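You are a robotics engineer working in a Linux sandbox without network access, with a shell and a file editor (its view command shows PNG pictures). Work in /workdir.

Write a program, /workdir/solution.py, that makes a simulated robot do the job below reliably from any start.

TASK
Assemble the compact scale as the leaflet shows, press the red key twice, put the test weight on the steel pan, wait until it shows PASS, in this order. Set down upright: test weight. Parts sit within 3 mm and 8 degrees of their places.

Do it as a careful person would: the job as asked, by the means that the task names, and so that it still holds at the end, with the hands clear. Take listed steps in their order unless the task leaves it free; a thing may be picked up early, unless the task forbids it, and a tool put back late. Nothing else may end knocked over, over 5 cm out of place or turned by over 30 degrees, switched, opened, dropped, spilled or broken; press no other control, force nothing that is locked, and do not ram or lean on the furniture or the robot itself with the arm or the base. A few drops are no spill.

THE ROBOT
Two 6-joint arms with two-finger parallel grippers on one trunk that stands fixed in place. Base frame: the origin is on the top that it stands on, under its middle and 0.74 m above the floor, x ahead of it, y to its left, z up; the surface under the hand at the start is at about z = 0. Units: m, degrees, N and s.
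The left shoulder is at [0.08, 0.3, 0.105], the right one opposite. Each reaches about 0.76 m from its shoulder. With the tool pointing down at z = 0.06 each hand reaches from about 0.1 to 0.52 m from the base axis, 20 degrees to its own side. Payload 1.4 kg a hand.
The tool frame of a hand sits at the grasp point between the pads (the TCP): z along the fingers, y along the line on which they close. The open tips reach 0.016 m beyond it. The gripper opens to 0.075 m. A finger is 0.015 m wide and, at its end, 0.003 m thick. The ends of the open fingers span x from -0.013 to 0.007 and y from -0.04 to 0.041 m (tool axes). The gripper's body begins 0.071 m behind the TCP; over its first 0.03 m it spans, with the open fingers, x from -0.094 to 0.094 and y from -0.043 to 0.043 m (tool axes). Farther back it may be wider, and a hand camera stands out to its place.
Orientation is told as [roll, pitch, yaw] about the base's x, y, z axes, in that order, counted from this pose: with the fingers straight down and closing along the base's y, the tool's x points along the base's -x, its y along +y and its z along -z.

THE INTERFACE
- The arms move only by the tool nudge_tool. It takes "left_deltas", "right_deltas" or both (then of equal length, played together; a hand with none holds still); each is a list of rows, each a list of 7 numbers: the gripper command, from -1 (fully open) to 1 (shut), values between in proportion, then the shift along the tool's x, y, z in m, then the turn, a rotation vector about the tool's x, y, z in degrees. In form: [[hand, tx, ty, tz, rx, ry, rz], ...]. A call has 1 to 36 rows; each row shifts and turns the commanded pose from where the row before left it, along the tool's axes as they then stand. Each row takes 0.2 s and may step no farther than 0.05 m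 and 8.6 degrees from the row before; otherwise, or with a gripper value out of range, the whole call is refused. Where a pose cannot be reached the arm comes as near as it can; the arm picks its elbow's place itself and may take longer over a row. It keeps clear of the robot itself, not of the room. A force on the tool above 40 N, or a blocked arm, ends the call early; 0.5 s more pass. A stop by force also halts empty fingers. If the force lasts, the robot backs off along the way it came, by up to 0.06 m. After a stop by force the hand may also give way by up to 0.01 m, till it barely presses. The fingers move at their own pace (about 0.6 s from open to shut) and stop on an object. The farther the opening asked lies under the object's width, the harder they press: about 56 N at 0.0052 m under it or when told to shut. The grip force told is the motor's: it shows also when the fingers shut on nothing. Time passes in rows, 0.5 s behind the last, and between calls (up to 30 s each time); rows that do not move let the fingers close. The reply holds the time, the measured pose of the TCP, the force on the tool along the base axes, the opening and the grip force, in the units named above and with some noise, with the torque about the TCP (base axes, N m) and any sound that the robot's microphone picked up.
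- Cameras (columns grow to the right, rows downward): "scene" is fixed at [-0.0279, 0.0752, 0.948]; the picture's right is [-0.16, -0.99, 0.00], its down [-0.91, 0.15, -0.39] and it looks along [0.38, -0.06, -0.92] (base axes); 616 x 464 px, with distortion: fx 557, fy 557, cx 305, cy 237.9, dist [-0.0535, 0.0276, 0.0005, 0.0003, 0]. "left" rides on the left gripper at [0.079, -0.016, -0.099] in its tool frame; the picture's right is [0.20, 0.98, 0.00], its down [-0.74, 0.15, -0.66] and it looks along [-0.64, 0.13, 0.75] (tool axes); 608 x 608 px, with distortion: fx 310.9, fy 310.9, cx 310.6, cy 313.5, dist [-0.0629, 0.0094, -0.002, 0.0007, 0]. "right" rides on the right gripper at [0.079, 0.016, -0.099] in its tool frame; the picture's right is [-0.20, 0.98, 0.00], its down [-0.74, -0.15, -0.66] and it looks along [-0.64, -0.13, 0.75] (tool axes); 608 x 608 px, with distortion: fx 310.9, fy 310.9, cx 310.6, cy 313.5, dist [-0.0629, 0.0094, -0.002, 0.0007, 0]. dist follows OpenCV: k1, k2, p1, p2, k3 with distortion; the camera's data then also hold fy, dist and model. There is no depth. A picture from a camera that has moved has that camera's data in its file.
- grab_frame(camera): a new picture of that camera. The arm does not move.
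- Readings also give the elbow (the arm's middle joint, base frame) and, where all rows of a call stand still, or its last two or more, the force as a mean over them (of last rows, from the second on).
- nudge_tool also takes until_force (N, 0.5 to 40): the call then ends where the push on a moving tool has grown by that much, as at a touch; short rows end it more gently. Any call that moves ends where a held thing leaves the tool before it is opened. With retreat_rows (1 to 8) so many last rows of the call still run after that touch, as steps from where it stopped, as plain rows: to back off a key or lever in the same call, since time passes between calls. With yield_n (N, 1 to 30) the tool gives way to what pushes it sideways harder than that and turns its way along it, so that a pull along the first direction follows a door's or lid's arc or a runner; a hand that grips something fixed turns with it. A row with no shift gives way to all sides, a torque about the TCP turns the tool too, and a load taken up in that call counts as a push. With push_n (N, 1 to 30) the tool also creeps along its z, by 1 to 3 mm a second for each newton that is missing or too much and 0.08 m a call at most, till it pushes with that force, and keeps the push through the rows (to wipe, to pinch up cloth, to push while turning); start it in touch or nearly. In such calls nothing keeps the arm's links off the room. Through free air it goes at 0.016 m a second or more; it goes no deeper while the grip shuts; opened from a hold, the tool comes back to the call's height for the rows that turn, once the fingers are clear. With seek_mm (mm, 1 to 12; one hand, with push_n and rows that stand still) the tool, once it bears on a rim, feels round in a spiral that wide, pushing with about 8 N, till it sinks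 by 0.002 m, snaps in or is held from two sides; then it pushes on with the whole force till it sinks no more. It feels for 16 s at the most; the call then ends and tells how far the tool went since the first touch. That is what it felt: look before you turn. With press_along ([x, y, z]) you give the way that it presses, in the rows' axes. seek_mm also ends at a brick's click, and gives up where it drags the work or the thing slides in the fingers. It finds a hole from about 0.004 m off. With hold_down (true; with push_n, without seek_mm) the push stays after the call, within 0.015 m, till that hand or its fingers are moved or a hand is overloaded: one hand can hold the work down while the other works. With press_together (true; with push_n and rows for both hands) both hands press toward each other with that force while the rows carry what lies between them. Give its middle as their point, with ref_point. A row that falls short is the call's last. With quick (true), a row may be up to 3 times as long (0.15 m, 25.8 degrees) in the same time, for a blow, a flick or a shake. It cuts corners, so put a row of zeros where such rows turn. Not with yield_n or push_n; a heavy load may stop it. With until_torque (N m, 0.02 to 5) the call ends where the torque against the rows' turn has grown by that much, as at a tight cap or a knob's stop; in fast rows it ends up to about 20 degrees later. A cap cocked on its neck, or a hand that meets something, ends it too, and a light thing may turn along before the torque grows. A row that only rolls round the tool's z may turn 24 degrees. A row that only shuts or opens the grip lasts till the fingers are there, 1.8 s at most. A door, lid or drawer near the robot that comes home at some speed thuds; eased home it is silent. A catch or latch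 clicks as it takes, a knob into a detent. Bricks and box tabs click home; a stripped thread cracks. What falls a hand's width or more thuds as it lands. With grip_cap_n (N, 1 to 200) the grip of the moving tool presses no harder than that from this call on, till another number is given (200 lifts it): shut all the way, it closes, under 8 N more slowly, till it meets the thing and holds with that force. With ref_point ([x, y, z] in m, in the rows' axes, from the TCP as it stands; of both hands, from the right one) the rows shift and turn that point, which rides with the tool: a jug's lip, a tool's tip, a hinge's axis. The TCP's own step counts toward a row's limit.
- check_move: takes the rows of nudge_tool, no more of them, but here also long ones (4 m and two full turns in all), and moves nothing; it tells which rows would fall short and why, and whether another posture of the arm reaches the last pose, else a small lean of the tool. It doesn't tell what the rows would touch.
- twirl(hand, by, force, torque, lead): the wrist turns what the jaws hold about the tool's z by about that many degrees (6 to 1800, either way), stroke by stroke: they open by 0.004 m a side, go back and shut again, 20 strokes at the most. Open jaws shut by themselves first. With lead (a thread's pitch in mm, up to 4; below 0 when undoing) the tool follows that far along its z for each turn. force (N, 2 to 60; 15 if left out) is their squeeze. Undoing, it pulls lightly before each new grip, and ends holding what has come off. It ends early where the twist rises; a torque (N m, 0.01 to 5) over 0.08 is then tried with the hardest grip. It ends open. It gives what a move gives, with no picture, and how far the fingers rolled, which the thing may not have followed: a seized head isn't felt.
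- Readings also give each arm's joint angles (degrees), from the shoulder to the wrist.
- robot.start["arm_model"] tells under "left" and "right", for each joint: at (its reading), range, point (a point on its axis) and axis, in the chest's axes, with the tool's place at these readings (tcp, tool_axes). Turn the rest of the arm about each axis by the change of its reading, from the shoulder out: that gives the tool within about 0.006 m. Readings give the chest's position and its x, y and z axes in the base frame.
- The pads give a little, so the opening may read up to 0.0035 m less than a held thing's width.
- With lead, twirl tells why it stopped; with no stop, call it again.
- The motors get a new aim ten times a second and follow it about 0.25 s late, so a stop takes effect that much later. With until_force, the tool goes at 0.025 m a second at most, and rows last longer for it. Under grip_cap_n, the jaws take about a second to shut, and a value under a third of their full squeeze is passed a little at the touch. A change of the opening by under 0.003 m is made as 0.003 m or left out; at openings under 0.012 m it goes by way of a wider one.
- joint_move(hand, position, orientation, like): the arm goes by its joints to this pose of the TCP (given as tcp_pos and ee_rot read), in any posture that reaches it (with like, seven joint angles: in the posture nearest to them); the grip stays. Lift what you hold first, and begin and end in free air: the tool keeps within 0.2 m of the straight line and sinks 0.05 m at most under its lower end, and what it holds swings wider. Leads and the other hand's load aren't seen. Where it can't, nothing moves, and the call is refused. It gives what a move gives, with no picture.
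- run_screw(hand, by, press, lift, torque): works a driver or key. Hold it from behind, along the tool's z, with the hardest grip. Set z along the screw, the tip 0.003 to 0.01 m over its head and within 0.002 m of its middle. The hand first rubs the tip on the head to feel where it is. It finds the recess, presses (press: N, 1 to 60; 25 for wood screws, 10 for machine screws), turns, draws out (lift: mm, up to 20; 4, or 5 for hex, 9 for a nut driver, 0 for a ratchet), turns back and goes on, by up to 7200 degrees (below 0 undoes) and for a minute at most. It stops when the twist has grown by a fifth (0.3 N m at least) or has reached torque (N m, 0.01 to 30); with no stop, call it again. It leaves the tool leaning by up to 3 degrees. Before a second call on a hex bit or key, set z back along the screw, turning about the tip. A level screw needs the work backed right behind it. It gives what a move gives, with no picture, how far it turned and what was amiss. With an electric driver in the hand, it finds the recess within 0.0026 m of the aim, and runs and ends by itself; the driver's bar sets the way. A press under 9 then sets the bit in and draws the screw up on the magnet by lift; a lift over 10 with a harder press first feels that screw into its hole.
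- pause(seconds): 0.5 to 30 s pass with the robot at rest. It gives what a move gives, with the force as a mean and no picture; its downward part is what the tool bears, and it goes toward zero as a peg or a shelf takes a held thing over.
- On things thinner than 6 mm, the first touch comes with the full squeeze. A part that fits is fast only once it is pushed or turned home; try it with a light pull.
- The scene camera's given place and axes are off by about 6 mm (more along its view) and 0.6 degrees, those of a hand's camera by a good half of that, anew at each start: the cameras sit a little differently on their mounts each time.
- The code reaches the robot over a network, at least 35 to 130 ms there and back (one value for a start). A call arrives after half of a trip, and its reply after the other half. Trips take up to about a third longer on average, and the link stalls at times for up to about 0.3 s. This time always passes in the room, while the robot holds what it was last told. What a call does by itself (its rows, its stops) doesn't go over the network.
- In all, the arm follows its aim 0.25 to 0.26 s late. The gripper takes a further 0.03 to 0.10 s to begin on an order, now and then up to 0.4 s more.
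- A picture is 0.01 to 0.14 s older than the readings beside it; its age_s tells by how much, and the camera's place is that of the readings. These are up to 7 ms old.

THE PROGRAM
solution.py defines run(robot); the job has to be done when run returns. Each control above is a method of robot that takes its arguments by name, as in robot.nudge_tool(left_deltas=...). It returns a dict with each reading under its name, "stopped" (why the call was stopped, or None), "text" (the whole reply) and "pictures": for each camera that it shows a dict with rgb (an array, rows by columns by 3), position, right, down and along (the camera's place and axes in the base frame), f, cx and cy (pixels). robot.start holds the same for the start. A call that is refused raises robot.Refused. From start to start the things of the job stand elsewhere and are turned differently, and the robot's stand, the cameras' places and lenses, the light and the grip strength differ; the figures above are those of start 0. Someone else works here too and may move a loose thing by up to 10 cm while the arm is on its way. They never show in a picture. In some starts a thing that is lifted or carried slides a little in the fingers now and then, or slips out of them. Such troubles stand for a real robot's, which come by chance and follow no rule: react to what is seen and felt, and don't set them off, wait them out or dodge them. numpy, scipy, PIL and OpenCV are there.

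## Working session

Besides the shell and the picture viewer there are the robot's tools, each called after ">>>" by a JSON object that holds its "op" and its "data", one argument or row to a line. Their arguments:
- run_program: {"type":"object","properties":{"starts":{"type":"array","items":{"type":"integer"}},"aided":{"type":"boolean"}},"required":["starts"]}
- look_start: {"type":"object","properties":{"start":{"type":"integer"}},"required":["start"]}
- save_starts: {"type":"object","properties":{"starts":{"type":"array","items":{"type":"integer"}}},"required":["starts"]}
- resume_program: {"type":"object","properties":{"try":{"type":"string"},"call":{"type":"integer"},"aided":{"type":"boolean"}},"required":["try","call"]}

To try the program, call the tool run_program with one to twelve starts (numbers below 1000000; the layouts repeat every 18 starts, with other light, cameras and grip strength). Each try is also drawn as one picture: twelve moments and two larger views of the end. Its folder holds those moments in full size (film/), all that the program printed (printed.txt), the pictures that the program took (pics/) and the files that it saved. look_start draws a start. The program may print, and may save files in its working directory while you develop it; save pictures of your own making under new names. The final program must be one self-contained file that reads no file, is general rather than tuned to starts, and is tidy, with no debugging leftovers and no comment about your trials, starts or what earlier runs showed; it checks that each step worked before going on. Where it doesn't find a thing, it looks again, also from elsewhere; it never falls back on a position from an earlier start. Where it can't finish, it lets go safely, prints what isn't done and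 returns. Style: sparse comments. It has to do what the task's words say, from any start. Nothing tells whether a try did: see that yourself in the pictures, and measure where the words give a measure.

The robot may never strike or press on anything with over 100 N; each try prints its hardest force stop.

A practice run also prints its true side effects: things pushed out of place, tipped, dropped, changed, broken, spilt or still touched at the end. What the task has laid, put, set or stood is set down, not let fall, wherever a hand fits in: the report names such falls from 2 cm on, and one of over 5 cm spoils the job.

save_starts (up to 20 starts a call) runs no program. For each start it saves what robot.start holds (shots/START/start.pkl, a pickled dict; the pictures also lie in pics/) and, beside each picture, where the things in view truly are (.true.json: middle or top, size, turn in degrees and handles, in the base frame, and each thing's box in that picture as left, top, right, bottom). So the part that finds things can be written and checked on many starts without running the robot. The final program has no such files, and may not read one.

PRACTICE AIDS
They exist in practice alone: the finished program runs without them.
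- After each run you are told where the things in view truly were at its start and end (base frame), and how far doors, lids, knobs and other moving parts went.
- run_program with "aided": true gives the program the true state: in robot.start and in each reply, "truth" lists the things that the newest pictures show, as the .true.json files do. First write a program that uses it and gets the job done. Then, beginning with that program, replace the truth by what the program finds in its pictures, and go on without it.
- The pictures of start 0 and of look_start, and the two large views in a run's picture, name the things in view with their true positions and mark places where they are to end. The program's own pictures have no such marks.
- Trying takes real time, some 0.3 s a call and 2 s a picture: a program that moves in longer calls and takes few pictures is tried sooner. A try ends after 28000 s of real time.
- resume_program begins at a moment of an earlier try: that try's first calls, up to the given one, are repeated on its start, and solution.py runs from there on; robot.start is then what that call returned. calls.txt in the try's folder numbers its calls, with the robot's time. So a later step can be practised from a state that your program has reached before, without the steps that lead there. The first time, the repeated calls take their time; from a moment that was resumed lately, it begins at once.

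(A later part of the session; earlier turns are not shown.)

>>> {"op": "run_program", "data": {
  "starts": [64,62,65,68,69,59],
  "aided": true
}}

```text
start 64: the program ran to its end; ended at 216 s after 133 calls; force stops 0; side effects: none; picture: runs/041_start64/film.png
truly, at the start (base frame, m): dust seal middle [0.227, 0.293, 0.011], turned 145.0 degrees; steel pan middle [0.454, -0.068, 0.014], turned -176.0 degrees; pan guard middle [0.445, -0.158, 0.018], turned -94.0 degrees; penlight battery middle [0.383, 0.3, 0.016], turned -84.0 degrees; penlight battery middle [0.25, 0.25, 0.016], turned 176.0 degrees; battery cover middle [0.47, 0.196, 0.018], turned -10.0 degrees; bubble level middle [0.239, 0.172, 0.017], turned -71.0 degrees; pan support middle [0.335, -0.13, 0.016], turned -83.0 degrees; red key middle [0.305, 0.018, 0.031], slid to -0.0 (shut 0.0, open 0.002); test weight middle [0.27, -0.2, 0.042], turned -25.0 degrees; steel pan top [0.454, -0.068, 0.019], turned -176.0 degrees; compact scale middle [0.368, 0.052, 0.03], turned -90.0 degrees; scale job board middle [0.368, 0.052, 0.012], turned -90.0 degrees; grey key middle [0.282, 0.018, 0.031], slid to -0.0 (shut 0.0, open 0.002); leaflet middle [0.622, 0.066, 0.133], turned -91.0 degrees
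truly, at the end (base frame, m): dust seal middle [0.227, 0.293, 0.011], turned 145.0 degrees; steel pan middle [0.454, -0.068, 0.014], turned -176.0 degrees; pan guard middle [0.445, -0.158, 0.018], turned -94.0 degrees; penlight battery middle [0.383, 0.3, 0.016], turned -84.0 degrees; penlight battery middle [0.25, 0.25, 0.016], turned 176.0 degrees; battery cover middle [0.47, 0.196, 0.018], turned -10.0 degrees; bubble level middle [0.346, 0.01, 0.032], turned -74.0 degrees; pan support middle [0.335, -0.13, 0.016], turned -83.0 degrees; red key middle [0.305, 0.018, 0.031], slid to -0.0 (shut 0.0, open 0.002); test weight middle [0.27, -0.2, 0.042], turned -25.0 degrees; steel pan top [0.454, -0.068, 0.019], turned -176.0 degrees; compact scale middle [0.368, 0.052, 0.03], turned -90.0 degrees; scale job board middle [0.368, 0.052, 0.012], turned -90.0 degrees; grey key middle [0.282, 0.018, 0.031], slid to -0.0 (shut 0.0, open 0.002); leaflet middle [0.622, 0.066, 0.133], turned -91.0 degrees
truly, parts that move: red key slides from 0 (shut) to 2 (open) mm: -0 at the start, -0 to -0 on the way, -0 at the end; grey key slides from 0 (shut) to 2 (open) mm: -0 at the start, -0 to -0 on the way, -0 at the end
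calls 133 views 35 t 215.5 real 306

start 62: the program ran to its end; ended at 215 s after 136 calls; force stops 0; side effects: none; picture: runs/041_start62/film.png
truly, at the start (base frame, m): dust seal middle [0.18, 0.014, 0.012], turned 70.0 degrees; steel pan middle [0.363, -0.123, 0.014], turned -90.0 degrees; pan guard middle [0.37, -0.25, 0.018], turned 164.0 degrees; penlight battery middle [0.175, 0.308, 0.007], turned 34.0 degrees; penlight battery middle [0.227, 0.184, 0.016], turned -122.0 degrees; battery cover middle [0.351, 0.116, 0.018], turned 101.0 degrees; bubble level middle [0.294, 0.198, 0.017], turned 150.0 degrees; pan support middle [0.253, -0.123, 0.019], turned -90.0 degrees; red key middle [0.255, -0.032, 0.031], slid to -0.0 (shut 0.0, open 0.002); test weight middle [0.211, -0.193, 0.042], turned -23.0 degrees; steel pan top [0.363, -0.123, 0.019], turned -90.0 degrees; compact scale middle [0.318, 0.002, 0.03], turned -90.0 degrees; leaflet middle [0.578, 0.053, 0.133], turned -89.0 degrees; scale job board middle [0.318, 0.002, 0.012], turned -90.0 degrees; grey key middle [0.232, -0.032, 0.031], slid to -0.0 (shut 0.0, open 0.002); duster middle [0.568, 0.702, 0.021], its own corners [[0.507, 0.675, 0.001], [0.473, 0.751, 0.004], [0.582, 0.651, 0.042], [0.623, 0.618, 0.001]], 21% lying open
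truly, at the end (base frame, m): dust seal middle [0.18, 0.014, 0.012], turned 70.0 degrees; steel pan middle [0.363, -0.123, 0.014], turned -90.0 degrees; pan guard middle [0.37, -0.25, 0.018], turned 164.0 degrees; penlight battery middle [0.175, 0.308, 0.007], turned 34.0 degrees; penlight battery middle [0.227, 0.184, 0.016], turned -122.0 degrees; battery cover middle [0.351, 0.116, 0.018], turned 101.0 degrees; bubble level middle [0.296, -0.04, 0.032], turned 165.0 degrees; pan support middle [0.253, -0.123, 0.019], turned -90.0 degrees; red key middle [0.255, -0.032, 0.031], slid to -0.0 (shut 0.0, open 0.002); test weight middle [0.211, -0.193, 0.042], turned -23.0 degrees; steel pan top [0.363, -0.123, 0.019], turned -90.0 degrees; compact scale middle [0.318, 0.002, 0.03], turned -90.0 degrees; leaflet middle [0.578, 0.053, 0.133], turned -89.0 degrees; scale job board middle [0.318, 0.002, 0.012], turned -90.0 degrees; grey key middle [0.232, -0.032, 0.031], slid to -0.0 (shut 0.0, open 0.002)
truly, parts that move: red key slides from 0 (shut) to 2 (open) mm: -0 at the start, -0 to -0 on the way, -0 at the end; grey key slides from 0 (shut) to 2 (open) mm: -0 at the start, -0 to -0 on the way, -0 at the end
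calls 136 views 35 t 214.9 real 316

start 65: the program ran to its end; ended at 239 s after 139 calls; force stops 0; side effects: none; picture: runs/041_start65/film.png
truly, at the start (base frame, m): dust seal middle [0.242, 0.105, 0.014], turned 110.0 degrees; steel pan middle [0.449, -0.16, 0.014], turned -78.0 degrees; pan guard middle [0.38, -0.317, 0.016], turned 77.0 degrees; penlight battery middle [0.2, -0.091, 0.007], turned -99.0 degrees; penlight battery middle [0.31, 0.205, 0.016], turned 18.0 degrees; battery cover middle [0.478, 0.081, 0.018], turned -173.0 degrees; bubble level middle [0.38, 0.06, 0.017], turned -55.0 degrees; pan support middle [0.376, 0.159, 0.016], turned -172.0 degrees; red key middle [0.305, -0.082, 0.031], slid to -0.0 (shut 0.0, open 0.002); test weight middle [0.263, -0.301, 0.042], turned 76.0 degrees; steel pan top [0.449, -0.16, 0.019], turned -78.0 degrees; compact scale middle [0.368, -0.048, 0.03], turned -90.0 degrees; grey key middle [0.282, -0.082, 0.031], slid to -0.0 (shut 0.0, open 0.002); scale job board middle [0.368, -0.048, 0.012], turned -90.0 degrees; leaflet middle [0.628, -0.048, 0.133], turned -90.0 degrees; duster middle [0.618, 0.652, 0.021], its own corners [[0.557, 0.625, 0.001], [0.523, 0.701, 0.004], [0.632, 0.601, 0.042], [0.673, 0.568, 0.001]], 21% lying open
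truly, at the end (base frame, m): dust seal middle [0.242, 0.105, 0.014], turned 110.0 degrees; steel pan middle [0.449, -0.16, 0.014], turned -78.0 degrees; pan guard middle [0.38, -0.317, 0.016], turned 77.0 degrees; penlight battery middle [0.2, -0.091, 0.007], turned -99.0 degrees; penlight battery middle [0.31, 0.205, 0.016], turned 18.0 degrees; battery cover middle [0.478, 0.081, 0.018], turned -173.0 degrees; bubble level middle [0.346, -0.09, 0.032], turned -107.0 degrees; pan support middle [0.376, 0.159, 0.016], turned -172.0 degrees; red key middle [0.305, -0.082, 0.031], slid to -0.0 (shut 0.0, open 0.002); test weight middle [0.263, -0.301, 0.042], turned 76.0 degrees; steel pan top [0.449, -0.16, 0.019], turned -78.0 degrees; compact scale middle [0.368, -0.048, 0.03], turned -90.0 degrees; grey key middle [0.282, -0.082, 0.031], slid to -0.0 (shut 0.0, open 0.002); scale job board middle [0.368, -0.048, 0.012], turned -90.0 degrees; leaflet middle [0.628, -0.048, 0.133], turned -90.0 degrees; duster middle [0.618, 0.652, 0.021], its own corners [[0.557, 0.625, 0.001], [0.523, 0.701, 0.004], [0.632, 0.601, 0.042], [0.673, 0.568, 0.001]], 21% lying open
truly, parts that move: red key slides from 0 (shut) to 2 (open) mm: -0 at the start, -0 to -0 on the way, -0 at the end; grey key slides from 0 (shut) to 2 (open) mm: -0 at the start, -0 to -0 on the way, -0 at the end
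calls 139 views 35 t 239.2 real 324

start 68: the program ran to its end; ended at 221 s after 136 calls; force stops 0; side effects: none; picture: runs/041_start68/film.png
truly, at the start (base frame, m): dust seal middle [0.335, 0.021, 0.014], turned 56.0 degrees; steel pan middle [0.47, 0.027, 0.014], turned 6.0 degrees; pan guard middle [0.456, -0.336, 0.018], turned -10.0 degrees; penlight battery middle [0.308, -0.195, 0.016], turned 37.0 degrees; penlight battery middle [0.279, 0.16, 0.016], turned 110.0 degrees; battery cover middle [0.474, 0.133, 0.018], turned -112.0 degrees; bubble level middle [0.262, -0.206, 0.017], turned 88.0 degrees; pan support middle [0.322, -0.273, 0.016], turned -154.0 degrees; red key middle [0.305, -0.132, 0.031], slid to -0.0 (shut 0.0, open 0.002); test weight middle [0.239, -0.291, 0.042], turned -99.0 degrees; steel pan top [0.47, 0.027, 0.019], turned 6.0 degrees; compact scale middle [0.368, -0.098, 0.03], turned -90.0 degrees; grey key middle [0.282, -0.132, 0.031], slid to -0.0 (shut 0.0, open 0.002); scale job board middle [0.368, -0.098, 0.012], turned -90.0 degrees; leaflet middle [0.628, -0.098, 0.133], turned -90.0 degrees; duster middle [0.618, 0.602, 0.021], its own corners [[0.557, 0.575, 0.001], [0.523, 0.651, 0.004], [0.632, 0.551, 0.042], [0.673, 0.518, 0.001]], 21% lying open
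truly, at the end (base frame, m): dust seal middle [0.335, 0.021, 0.014], turned 56.0 degrees; steel pan middle [0.47, 0.027, 0.014], turned 6.0 degrees; pan guard middle [0.456, -0.336, 0.018], turned -10.0 degrees; penlight battery middle [0.308, -0.195, 0.016], turned 37.0 degrees; penlight battery middle [0.279, 0.16, 0.016], turned 110.0 degrees; battery cover middle [0.474, 0.133, 0.018], turned -112.0 degrees; bubble level middle [0.346, -0.14, 0.032], turned 77.0 degrees; pan support middle [0.322, -0.273, 0.016], turned -154.0 degrees; red key middle [0.305, -0.132, 0.031], slid to -0.0 (shut 0.0, open 0.002); test weight middle [0.239, -0.291, 0.042], turned -99.0 degrees; steel pan top [0.47, 0.027, 0.019], turned 6.0 degrees; compact scale middle [0.368, -0.098, 0.03], turned -90.0 degrees; grey key middle [0.282, -0.132, 0.031], slid to -0.0 (shut 0.0, open 0.002); scale job board middle [0.368, -0.098, 0.012], turned -90.0 degrees; leaflet middle [0.628, -0.098, 0.133], turned -90.0 degrees; duster middle [0.618, 0.602, 0.021], its own corners [[0.557, 0.575, 0.001], [0.523, 0.651, 0.004], [0.632, 0.551, 0.042], [0.673, 0.518, 0.001]], 21% lying open
truly, parts that move: red key slides from 0 (shut) to 2 (open) mm: -0 at the start, -0 to -0 on the way, -0 at the end; grey key slides from 0 (shut) to 2 (open) mm: -0 at the start, -0 to -0 on the way, -0 at the end
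calls 136 views 36 t 220.9 real 305

start 69: the program ran to its end; ended at 219 s after 140 calls; force stops 0; side effects: none; picture: runs/041_start69/film.png
truly, at the start (base frame, m): dust seal middle [0.238, 0.201, 0.014], turned -127.0 degrees; steel pan middle [0.389, -0.15, 0.014], turned 87.0 degrees; pan guard middle [0.415, -0.318, 0.016], turned -88.0 degrees; penlight battery middle [0.234, -0.046, 0.016], turned 69.0 degrees; penlight battery middle [0.236, 0.077, 0.016], turned 162.0 degrees; battery cover middle [0.445, 0.143, 0.018], turned -22.0 degrees; bubble level middle [0.361, 0.069, 0.017], turned -163.0 degrees; pan support middle [0.221, -0.263, 0.009], turned 179.0 degrees; red key middle [0.305, -0.082, 0.031], slid to -0.0 (shut 0.0, open 0.002); test weight middle [0.321, -0.222, 0.042], turned -50.0 degrees; steel pan top [0.389, -0.15, 0.019], turned 87.0 degrees; compact scale middle [0.368, -0.048, 0.03], turned -90.0 degrees; grey key middle [0.282, -0.082, 0.031], slid to -0.0 (shut 0.0, open 0.002); scale job board middle [0.368, -0.048, 0.012], turned -90.0 degrees; leaflet middle [0.618, -0.087, 0.133], turned -90.0 degrees; duster middle [0.618, 0.652, 0.021], its own corners [[0.557, 0.625, 0.001], [0.523, 0.701, 0.004], [0.632, 0.601, 0.042], [0.673, 0.568, 0.001]], 21% lying open
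truly, at the end (base frame, m): dust seal middle [0.238, 0.201, 0.014], turned -127.0 degrees; steel pan middle [0.389, -0.15, 0.014], turned 87.0 degrees; pan guard middle [0.415, -0.318, 0.016], turned -88.0 degrees; penlight battery middle [0.234, -0.046, 0.016], turned 69.0 degrees; penlight battery middle [0.236, 0.077, 0.016], turned 162.0 degrees; battery cover middle [0.445, 0.143, 0.018], turned -22.0 degrees; bubble level middle [0.346, -0.091, 0.032], turned 145.0 degrees; pan support middle [0.221, -0.263, 0.009], turned 179.0 degrees; red key middle [0.305, -0.083, 0.031], slid to -0.0 (shut 0.0, open 0.002); test weight middle [0.321, -0.222, 0.042], turned -50.0 degrees; steel pan top [0.389, -0.15, 0.019], turned 87.0 degrees; compact scale middle [0.368, -0.049, 0.03], turned -90.0 degrees; grey key middle [0.282, -0.083, 0.031], slid to -0.0 (shut 0.0, open 0.002); scale job board middle [0.368, -0.048, 0.012], turned -90.0 degrees; leaflet middle [0.618, -0.087, 0.133], turned -90.0 degrees; duster middle [0.618, 0.652, 0.021], its own corners [[0.557, 0.625, 0.001], [0.523, 0.701, 0.004], [0.632, 0.601, 0.042], [0.673, 0.568, 0.001]], 21% lying open
truly, parts that move: red key slides from 0 (shut) to 2 (open) mm: -0 at the start, -0 to -0 on the way, -0 at the end; grey key slides from 0 (shut) to 2 (open) mm: -0 at the start, -0 to -0 on the way, -0 at the end
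calls 140 views 36 t 219.1 real 318

start 59: the program ran to its end; ended at 284 s after 166 calls; force stops 0; side effects: none; picture: runs/041_start59/film.png
truly, at the start (base frame, m): dust seal middle [0.174, 0.154, 0.01], turned -118.0 degrees; steel pan middle [0.42, -0.124, 0.014], turned 51.0 degrees; pan guard middle [0.424, -0.235, 0.018], turned 162.0 degrees; penlight battery middle [0.246, 0.311, 0.007], turned -48.0 degrees; penlight battery middle [0.251, 0.208, 0.016], turned 55.0 degrees; battery cover middle [0.351, 0.277, 0.015], turned -29.0 degrees; bubble level middle [0.164, -0.082, 0.008], turned -88.0 degrees; pan support middle [0.31, -0.196, 0.016], turned 5.0 degrees; red key middle [0.255, -0.032, 0.031], slid to -0.0 (shut 0.0, open 0.002); test weight middle [0.223, -0.145, 0.042], turned -74.0 degrees; steel pan top [0.42, -0.124, 0.019], turned 51.0 degrees; compact scale middle [0.318, 0.002, 0.03], turned -90.0 degrees; leaflet middle [0.581, 0.071, 0.133], turned -91.0 degrees; scale job board middle [0.318, 0.002, 0.012], turned -90.0 degrees; grey key middle [0.232, -0.032, 0.031], slid to -0.0 (shut 0.0, open 0.002)
truly, at the end (base frame, m): dust seal middle [0.174, 0.154, 0.01], turned -118.0 degrees; steel pan middle [0.42, -0.124, 0.014], turned 51.0 degrees; pan guard middle [0.424, -0.235, 0.018], turned 162.0 degrees; penlight battery middle [0.246, 0.311, 0.007], turned -48.0 degrees; penlight battery middle [0.251, 0.208, 0.016], turned 55.0 degrees; battery cover middle [0.351, 0.278, 0.015], turned -29.0 degrees; bubble level middle [0.296, -0.04, 0.032], turned 74.0 degrees; pan support middle [0.31, -0.196, 0.016], turned 6.0 degrees; red key middle [0.255, -0.032, 0.031], slid to -0.0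 (shut 0.0, open 0.002); test weight middle [0.223, -0.146, 0.042], turned -73.0 degrees; steel pan top [0.42, -0.124, 0.019], turned 51.0 degrees; compact scale middle [0.318, 0.002, 0.03], turned -90.0 degrees; leaflet middle [0.581, 0.071, 0.133], turned -91.0 degrees; scale job board middle [0.318, 0.002, 0.012], turned -90.0 degrees; grey key middle [0.232, -0.032, 0.031], slid to -0.0 (shut 0.0, open 0.002); duster middle [0.568, 0.702, 0.021], its own corners [[0.507, 0.675, 0.001], [0.473, 0.751, 0.004], [0.582, 0.651, 0.042], [0.623, 0.618, 0.001]], 21% lying open
truly, parts that move: red key slides from 0 (shut) to 2 (open) mm: -0 at the start, -0 to -0 on the way, -0 at the end; grey key slides from 0 (shut) to 2 (open) mm: -0 at the start, -0 to -0 on the way, -0 at the end
calls 166 views 41 t 283.5 real 391
```

```bash
cd /workdir && ls runs | tail -8 && grep "tamp\|release\|SEATED\|push" runs/041*/log.txt | cut -c1-220 | head -120
```

```text
039_start71
040_start64
041_start59
041_start62
041_start64
041_start65
041_start68
041_start69
runs/041_start59/log.txt:c120 v32 push 4 [0.4 -0.7 0.0] [-0.3 -1.0 0.0] [0.1 0.7 2.4] 
runs/041_start59/log.txt:c121 v32 push 6 [0.5 -1.0 -0.8] [-0.4 -1.0 0.0] [-1.0 -0.9 7.3] 
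runs/041_start59/log.txt:c125 v33 release 1.75 1.73 29.70
runs/041_start59/log.txt:c131 v35 SEATED bubble level 0.70 [-0.0 -0.5 0.4] [-1.7 0.9 0.0] 0.70 [-0.0 -0.6 0.6] err[-0.0 -0.5 0.4] tilt 0
runs/041_start59/log.txt:c139 v36 tamp 4 [-0.0 1.5 -5.6] [0.8 0.5 4.5] 
runs/041_start59/log.txt:c140 v36 tamp 6 [-0.0 2.1 -6.3] [0.1 -0.7 6.3] 
runs/041_start59/log.txt:c141 v36 tamp 8 [-0.0 2.5 -6.7] [0.0 -0.4 8.9] 
runs/041_start59/log.txt:c142 v36 tamp 9 [0.2 2.6 -7.0] [-1.4 1.5 8.6] 
runs/041_start59/log.txt:c143 v36 tamp 10 [0.2 2.9 -7.1] [-0.8 1.0 10.2] 
runs/041_start59/log.txt:c144 v36 tamp 11 [0.2 3.0 -7.3] [-1.0 0.4 10.4] 
runs/041_start59/log.txt:c145 v36 tamp 12 [0.6 3.0 -7.7] [0.3 0.2 12.1] 
runs/041_start59/log.txt:c146 v36 tamp 14 [0.8 3.1 -7.9] [-0.9 2.0 13.8] 
runs/041_start59/log.txt:c147 v36 tamp 16 [1.2 2.9 -7.8] [2.2 -2.7 17.0] 
runs/041_start59/log.txt:c148 v36 tamp 19 [1.0 3.4 -8.5] [-0.6 0.3 19.6] 
runs/041_start59/log.txt:c149 v36 tamp 23 [-0.0 5.0 -10.5] [-0.3 0.6 22.8] 
runs/041_start59/log.txt:c150 v36 tamp 27 [-0.2 5.8 -14.3] [0.5 1.3 26.4] 
runs/041_start59/log.txt:c158 v38 SEATED bubble level 0.75 [-0.0 -0.2 0.9] [-1.0 1.0 0.0] 0.76 [-0.1 -0.2 1.0] err[-0.0 -0.2 0.9] tilt 0
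runs/041_start59/log.txt:c164 v40 SEATED bubble level 0.80 [0.1 -0.1 1.0] [-0.9 -0.1 0.0] 0.81 [0.1 -0.1 1.1] err[0.1 -0.1 1.0] tilt 0
runs/041_start62/log.txt:c90 v26 push 4 [0.2 0.3 1.2] [-0.2 -1.5 0.0] [-1.0 -0.1 2.5] 
runs/041_start62/log.txt:c91 v26 push 6 [-0.7 0.1 0.7] [-0.2 -1.6 0.0] [-0.2 0.3 6.7] 
runs/041_start62/log.txt:c95 v27 release 1.04 1.01 29.70
runs/041_start62/log.txt:c101 v29 SEATED bubble level 0.72 [0.5 0.0 1.0] [-0.2 -0.9 0.0] 0.72 [0.5 0.1 1.1] err[0.5 0.0 1.0] tilt 0
runs/041_start62/log.txt:c109 v30 tamp 4 [0.6 1.8 -7.0] [-0.7 0.0 4.9] 
runs/041_start62/log.txt:c110 v30 tamp 6 [0.5 2.3 -7.8] [0.5 -1.0 8.1] 
runs/041_start62/log.txt:c111 v30 tamp 8 [0.7 2.4 -8.1] [3.1 -1.7 9.5] 
runs/041_start62/log.txt:c112 v30 tamp 9 [0.6 2.6 -8.7] [0.6 -0.7 10.5] 
runs/041_start62/log.txt:c113 v30 tamp 10 [0.6 2.6 -8.8] [-0.3 -0.1 11.7] 
runs/041_start62/log.txt:c114 v30 tamp 11 [1.0 2.6 -9.0] [1.3 -1.1 12.2] 
runs/041_start62/log.txt:c115 v30 tamp 12 [1.0 2.5 -9.2] [-1.5 2.1 11.5] 
runs/041_start62/log.txt:c116 v30 tamp 14 [1.0 2.4 -9.5] [-1.2 0.5 15.2] 
runs/041_start62/log.txt:c117 v30 tamp 16 [1.1 2.8 -10.1] [0.0 0.0 17.1] 
runs/041_start62/log.txt:c118 v30 tamp 19 [0.9 2.8 -10.6] [-1.2 0.2 20.5] 
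runs/041_start62/log.txt:c119 v30 tamp 23 [1.0 3.1 -11.5] [-0.8 1.0 22.9] 
runs/041_start62/log.txt:c120 v30 tamp 27 [-0.4 4.8 -15.6] [-1.4 1.5 26.4] 
runs/041_start62/log.txt:c128 v32 SEATED bubble level 0.77 [0.0 -0.3 0.8] [-0.9 -0.8 0.0] 0.78 [-0.0 -0.3 0.9] err[0.0 -0.3 0.8] tilt 0
runs/041_start62/log.txt:c134 v34 SEATED bubble level 0.74 [0.0 -0.2 0.8] [-0.7 -0.8 0.0] 0.74 [-0.0 -0.2 0.9] err[0.0 -0.2 0.8] tilt 0
runs/041_start64/log.txt:c89 v26 push 4 [0.6 -0.1 2.2] [0.0 -0.5 0.0] [-0.1 1.6 2.8] 
runs/041_start64/log.txt:c90 v26 push 6 [0.4 0.9 -0.1] [0.5 -0.3 0.0] [-0.5 0.4 6.0] 
runs/041_start64/log.txt:c94 v27 release 1.05 1.02 29.60
runs/041_start64/log.txt:c100 v29 SEATED bubble level 0.75 [-0.1 -0.1 0.7] [-1.1 -0.0 0.0] 0.75 [-0.1 -0.0 0.8] err[-0.1 -0.1 0.7] tilt 0
runs/041_start64/log.txt:c106 v30 tamp 4 [-2.9 -0.1 -6.9] [0.2 0.6 4.3] 
runs/041_start64/log.txt:c107 v30 tamp 6 [-3.5 0.4 -7.4] [-1.0 0.1 6.1] 
runs/041_start64/log.txt:c108 v30 tamp 8 [-3.6 0.5 -7.6] [2.7 -2.8 9.5] 
runs/041_start64/log.txt:c109 v30 tamp 9 [-3.5 0.6 -7.9] [1.1 -0.9 9.9] 
runs/041_start64/log.txt:c110 v30 tamp 10 [-3.7 0.9 -8.1] [-0.3 -0.1 10.1] 
runs/041_start64/log.txt:c111 v30 tamp 11 [-4.0 0.9 -8.3] [0.2 -0.1 11.3] 
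runs/041_start64/log.txt:c112 v30 tamp 12 [-4.1 1.2 -8.4] [0.8 1.4 12.3] 
runs/041_start64/log.txt:c113 v30 tamp 14 [-3.8 0.9 -8.2] [1.0 -0.9 15.6] 
runs/041_start64/log.txt:c114 v30 tamp 16 [-4.1 1.4 -8.5] [-1.1 1.4 15.9] 
runs/041_start64/log.txt:c115 v30 tamp 19 [-3.8 1.1 -8.8] [1.0 -1.1 20.2] 
runs/041_start64/log.txt:c116 v30 tamp 23 [-4.5 1.5 -9.7] [-0.2 0.8 23.1] 
runs/041_start64/log.txt:c117 v30 tamp 27 [-5.8 2.9 -14.7] [-1.0 1.1 25.4] 
runs/041_start64/log.txt:c125 v32 SEATED bubble level 0.70 [0.1 -0.2 0.6] [-1.0 0.6 0.0] 0.71 [0.1 -0.2 0.8] err[0.1 -0.2 0.6] tilt 0
runs/041_start64/log.txt:c131 v34 SEATED bubble level 0.67 [-0.0 -0.0 0.7] [0.3 1.0 0.0] 0.68 [-0.0 0.0 0.8] err[-0.0 -0.0 0.7] tilt 0
runs/041_start65/log.txt:c93 v26 push 4 [-0.8 0.8 -0.9] [0.6 0.8 -0.0] [0.2 0.6 4.6] 
runs/041_start65/log.txt:c94 v26 push 6 [-0.9 0.9 -1.5] [0.7 0.9 -0.0] [-0.6 -2.2 6.4] 
runs/041_start65/log.txt:c98 v27 release -1.05 -1.08 29.60
runs/041_start65/log.txt:c104 v29 SEATED bubble level 0.73 [-0.0 -0.1 0.3] [-0.3 0.7 0.0] 0.76 [-0.1 -0.1 0.4] err[-0.0 -0.1 0.3] tilt 0
runs/041_start65/log.txt:c110 v30 tamp 4 [-2.4 2.5 -6.3] [1.2 0.2 5.7] 
runs/041_start65/log.txt:c111 v30 tamp 6 [-2.8 2.2 -7.3] [-0.4 -0.7 7.9] 
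runs/041_start65/log.txt:c112 v30 tamp 8 [-3.0 2.3 -7.7] [0.2 -0.2 8.2] 
runs/041_start65/log.txt:c113 v30 tamp 9 [-3.0 2.2 -7.7] [0.4 0.4 10.7] 
runs/041_start65/log.txt:c114 v30 tamp 10 [-3.1 2.2 -7.8] [0.4 0.7 12.0] 
runs/041_start65/log.txt:c115 v30 tamp 11 [-3.0 2.1 -7.8] [0.9 0.8 13.0] 
runs/041_start65/log.txt:c116 v30 tamp 12 [-3.2 2.1 -8.0] [-0.3 -0.5 13.1] 
runs/041_start65/log.txt:c117 v30 tamp 14 [-3.3 2.3 -8.3] [1.0 0.6 15.9] 
runs/041_start65/log.txt:c118 v30 tamp 16 [-3.7 2.4 -8.5] [-1.3 -2.0 16.5] 
runs/041_start65/log.txt:c119 v30 tamp 19 [-3.9 2.2 -8.8] [0.8 2.2 20.3] 
runs/041_start65/log.txt:c120 v30 tamp 23 [-5.3 1.9 -10.0] [1.7 0.5 24.4] 
runs/041_start65/log.txt:c121 v30 tamp 27 [-5.8 1.2 -11.5] [1.6 0.7 27.8] 
runs/041_start65/log.txt:c129 v32 SEATED bubble level 0.72 [0.4 -0.2 0.4] [-0.4 0.7 0.0] 0.72 [0.4 -0.3 0.4] err[0.4 -0.2 0.4] tilt 0
runs/041_start65/log.txt:c137 v34 SEATED bubble level 0.72 [-0.0 -0.4 0.8] [-1.3 1.2 0.0] 0.71 [-0.1 -0.4 0.9] err[-0.0 -0.4 0.8] tilt 0
runs/041_start68/log.txt:c90 v27 push 4 [0.7 -0.2 -0.1] [-0.2 -0.7 0.0] [0.3 0.5 3.9] 
runs/041_start68/log.txt:c91 v27 push 6 [0.9 -0.6 -0.5] [-0.3 -0.8 0.0] [1.5 0.9 7.0] 
runs/041_start68/log.txt:c95 v28 release 0.61 0.60 29.60
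runs/041_start68/log.txt:c101 v30 SEATED bubble level 0.74 [-0.1 0.0 0.7] [-0.3 0.7 0.0] 0.74 [-0.1 0.1 0.8] err[-0.1 0.0 0.7] tilt 0
runs/041_start68/log.txt:c107 v31 tamp 4 [-1.1 2.1 -6.7] [1.9 0.3 4.7] 
runs/041_start68/log.txt:c108 v31 tamp 6 [-0.7 2.5 -7.2] [1.6 -0.1 8.0] 
runs/041_start68/log.txt:c109 v31 tamp 8 [-0.8 2.7 -7.7] [0.1 -1.7 9.1] 
runs/041_start68/log.txt:c110 v31 tamp 9 [-1.0 2.7 -8.1] [-0.7 0.2 9.7] 
runs/041_start68/log.txt:c111 v31 tamp 10 [-1.0 2.7 -8.2] [-0.4 0.8 10.9] 
runs/041_start68/log.txt:c112 v31 tamp 11 [-1.1 2.9 -8.3] [-0.3 0.8 11.6] 
runs/041_start68/log.txt:c113 v31 tamp 12 [-1.2 2.9 -8.4] [0.8 1.0 12.9] 
runs/041_start68/log.txt:c114 v31 tamp 14 [-1.2 2.8 -8.6] [1.1 0.2 16.0] 
runs/041_start68/log.txt:c115 v31 tamp 16 [-1.4 2.8 -8.8] [-0.4 -0.1 16.4] 
runs/041_start68/log.txt:c116 v31 tamp 19 [-1.5 2.9 -9.0] [0.5 0.1 20.1] 
runs/041_start68/log.txt:c117 v31 tamp 23 [-2.3 2.7 -9.7] [2.3 1.1 24.4] 
runs/041_start68/log.txt:c118 v31 tamp 27 [-3.0 2.4 -10.7] [0.8 -0.3 26.9] 
runs/041_start68/log.txt:c126 v33 SEATED bubble level 0.69 [0.2 -0.3 0.3] [0.4 0.5 0.0] 0.70 [0.2 -0.4 0.3] err[0.2 -0.3 0.3] tilt 0
runs/041_start68/log.txt:c134 v35 SEATED bubble level 0.78 [0.1 -0.4 0.8] [-0.6 0.1 0.0] 0.77 [0.1 -0.4 0.9] err[0.1 -0.4 0.8] tilt 0
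runs/041_start69/log.txt:c94 v27 push 4 [-0.1 0.2 -0.0] [0.0 -0.1 -0.0] [0.5 0.6 4.3] 
runs/041_start69/log.txt:c95 v27 push 6 [-0.5 0.1 -0.3] [0.0 -0.0 -0.0] [0.7 1.2 7.1] 
runs/041_start69/log.txt:c99 v28 release 1.21 1.19 29.70
runs/041_start69/log.txt:c105 v30 SEATED bubble level 0.77 [0.2 0.1 0.6] [-1.6 0.0 0.0] 0.77 [0.2 0.1 0.7] err[0.2 1.1 0.6] tilt 0
runs/041_start69/log.txt:c111 v31 tamp 4 [-0.5 1.8 -7.0] [-0.3 -0.4 3.5] 
runs/041_start69/log.txt:c112 v31 tamp 6 [-0.8 2.4 -7.8] [-0.1 0.5 6.6] 
runs/041_start69/log.txt:c113 v31 tamp 8 [-1.0 2.2 -8.7] [0.1 0.2 9.4] 
runs/041_start69/log.txt:c114 v31 tamp 9 [-1.1 2.3 -8.8] [0.2 0.2 9.4] 
runs/041_start69/log.txt:c115 v31 tamp 10 [-1.3 2.4 -9.0] [-0.2 0.0 11.4] 
runs/041_start69/log.txt:c116 v31 tamp 11 [-1.3 2.5 -9.2] [-0.4 -0.1 12.9] 
runs/041_start69/log.txt:c117 v31 tamp 12 [-1.4 2.4 -9.2] [0.6 0.3 13.3] 
runs/041_start69/log.txt:c118 v31 tamp 14 [-1.5 2.6 -9.7] [1.3 1.0 16.6] 
runs/041_start69/log.txt:c119 v31 tamp 16 [-1.7 2.6 -9.9] [1.1 0.7 17.2] 
runs/041_start69/log.txt:c120 v31 tamp 19 [-1.8 2.8 -10.3] [-0.3 -0.2 20.8] 
runs/041_start69/log.txt:c121 v31 tamp 23 [-2.5 2.1 -11.8] [0.0 0.5 24.4] 
runs/041_start69/log.txt:c122 v31 tamp 27 [-3.2 1.7 -12.6] [-1.4 -0.4 27.6] 
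runs/041_start69/log.txt:c130 v33 SEATED bubble level 0.72 [0.2 -0.4 0.3] [-1.0 1.0 0.0] 0.75 [0.2 -0.5 0.3] err[0.2 0.6 0.3] tilt 0
runs/041_start69/log.txt:c138 v35 SEATED bubble level 0.75 [0.2 -0.3 0.6] [0.4 0.2 0.0] 0.74 [0.2 -0.4 0.7] err[0.2 0.7 0.6] tilt 0
```

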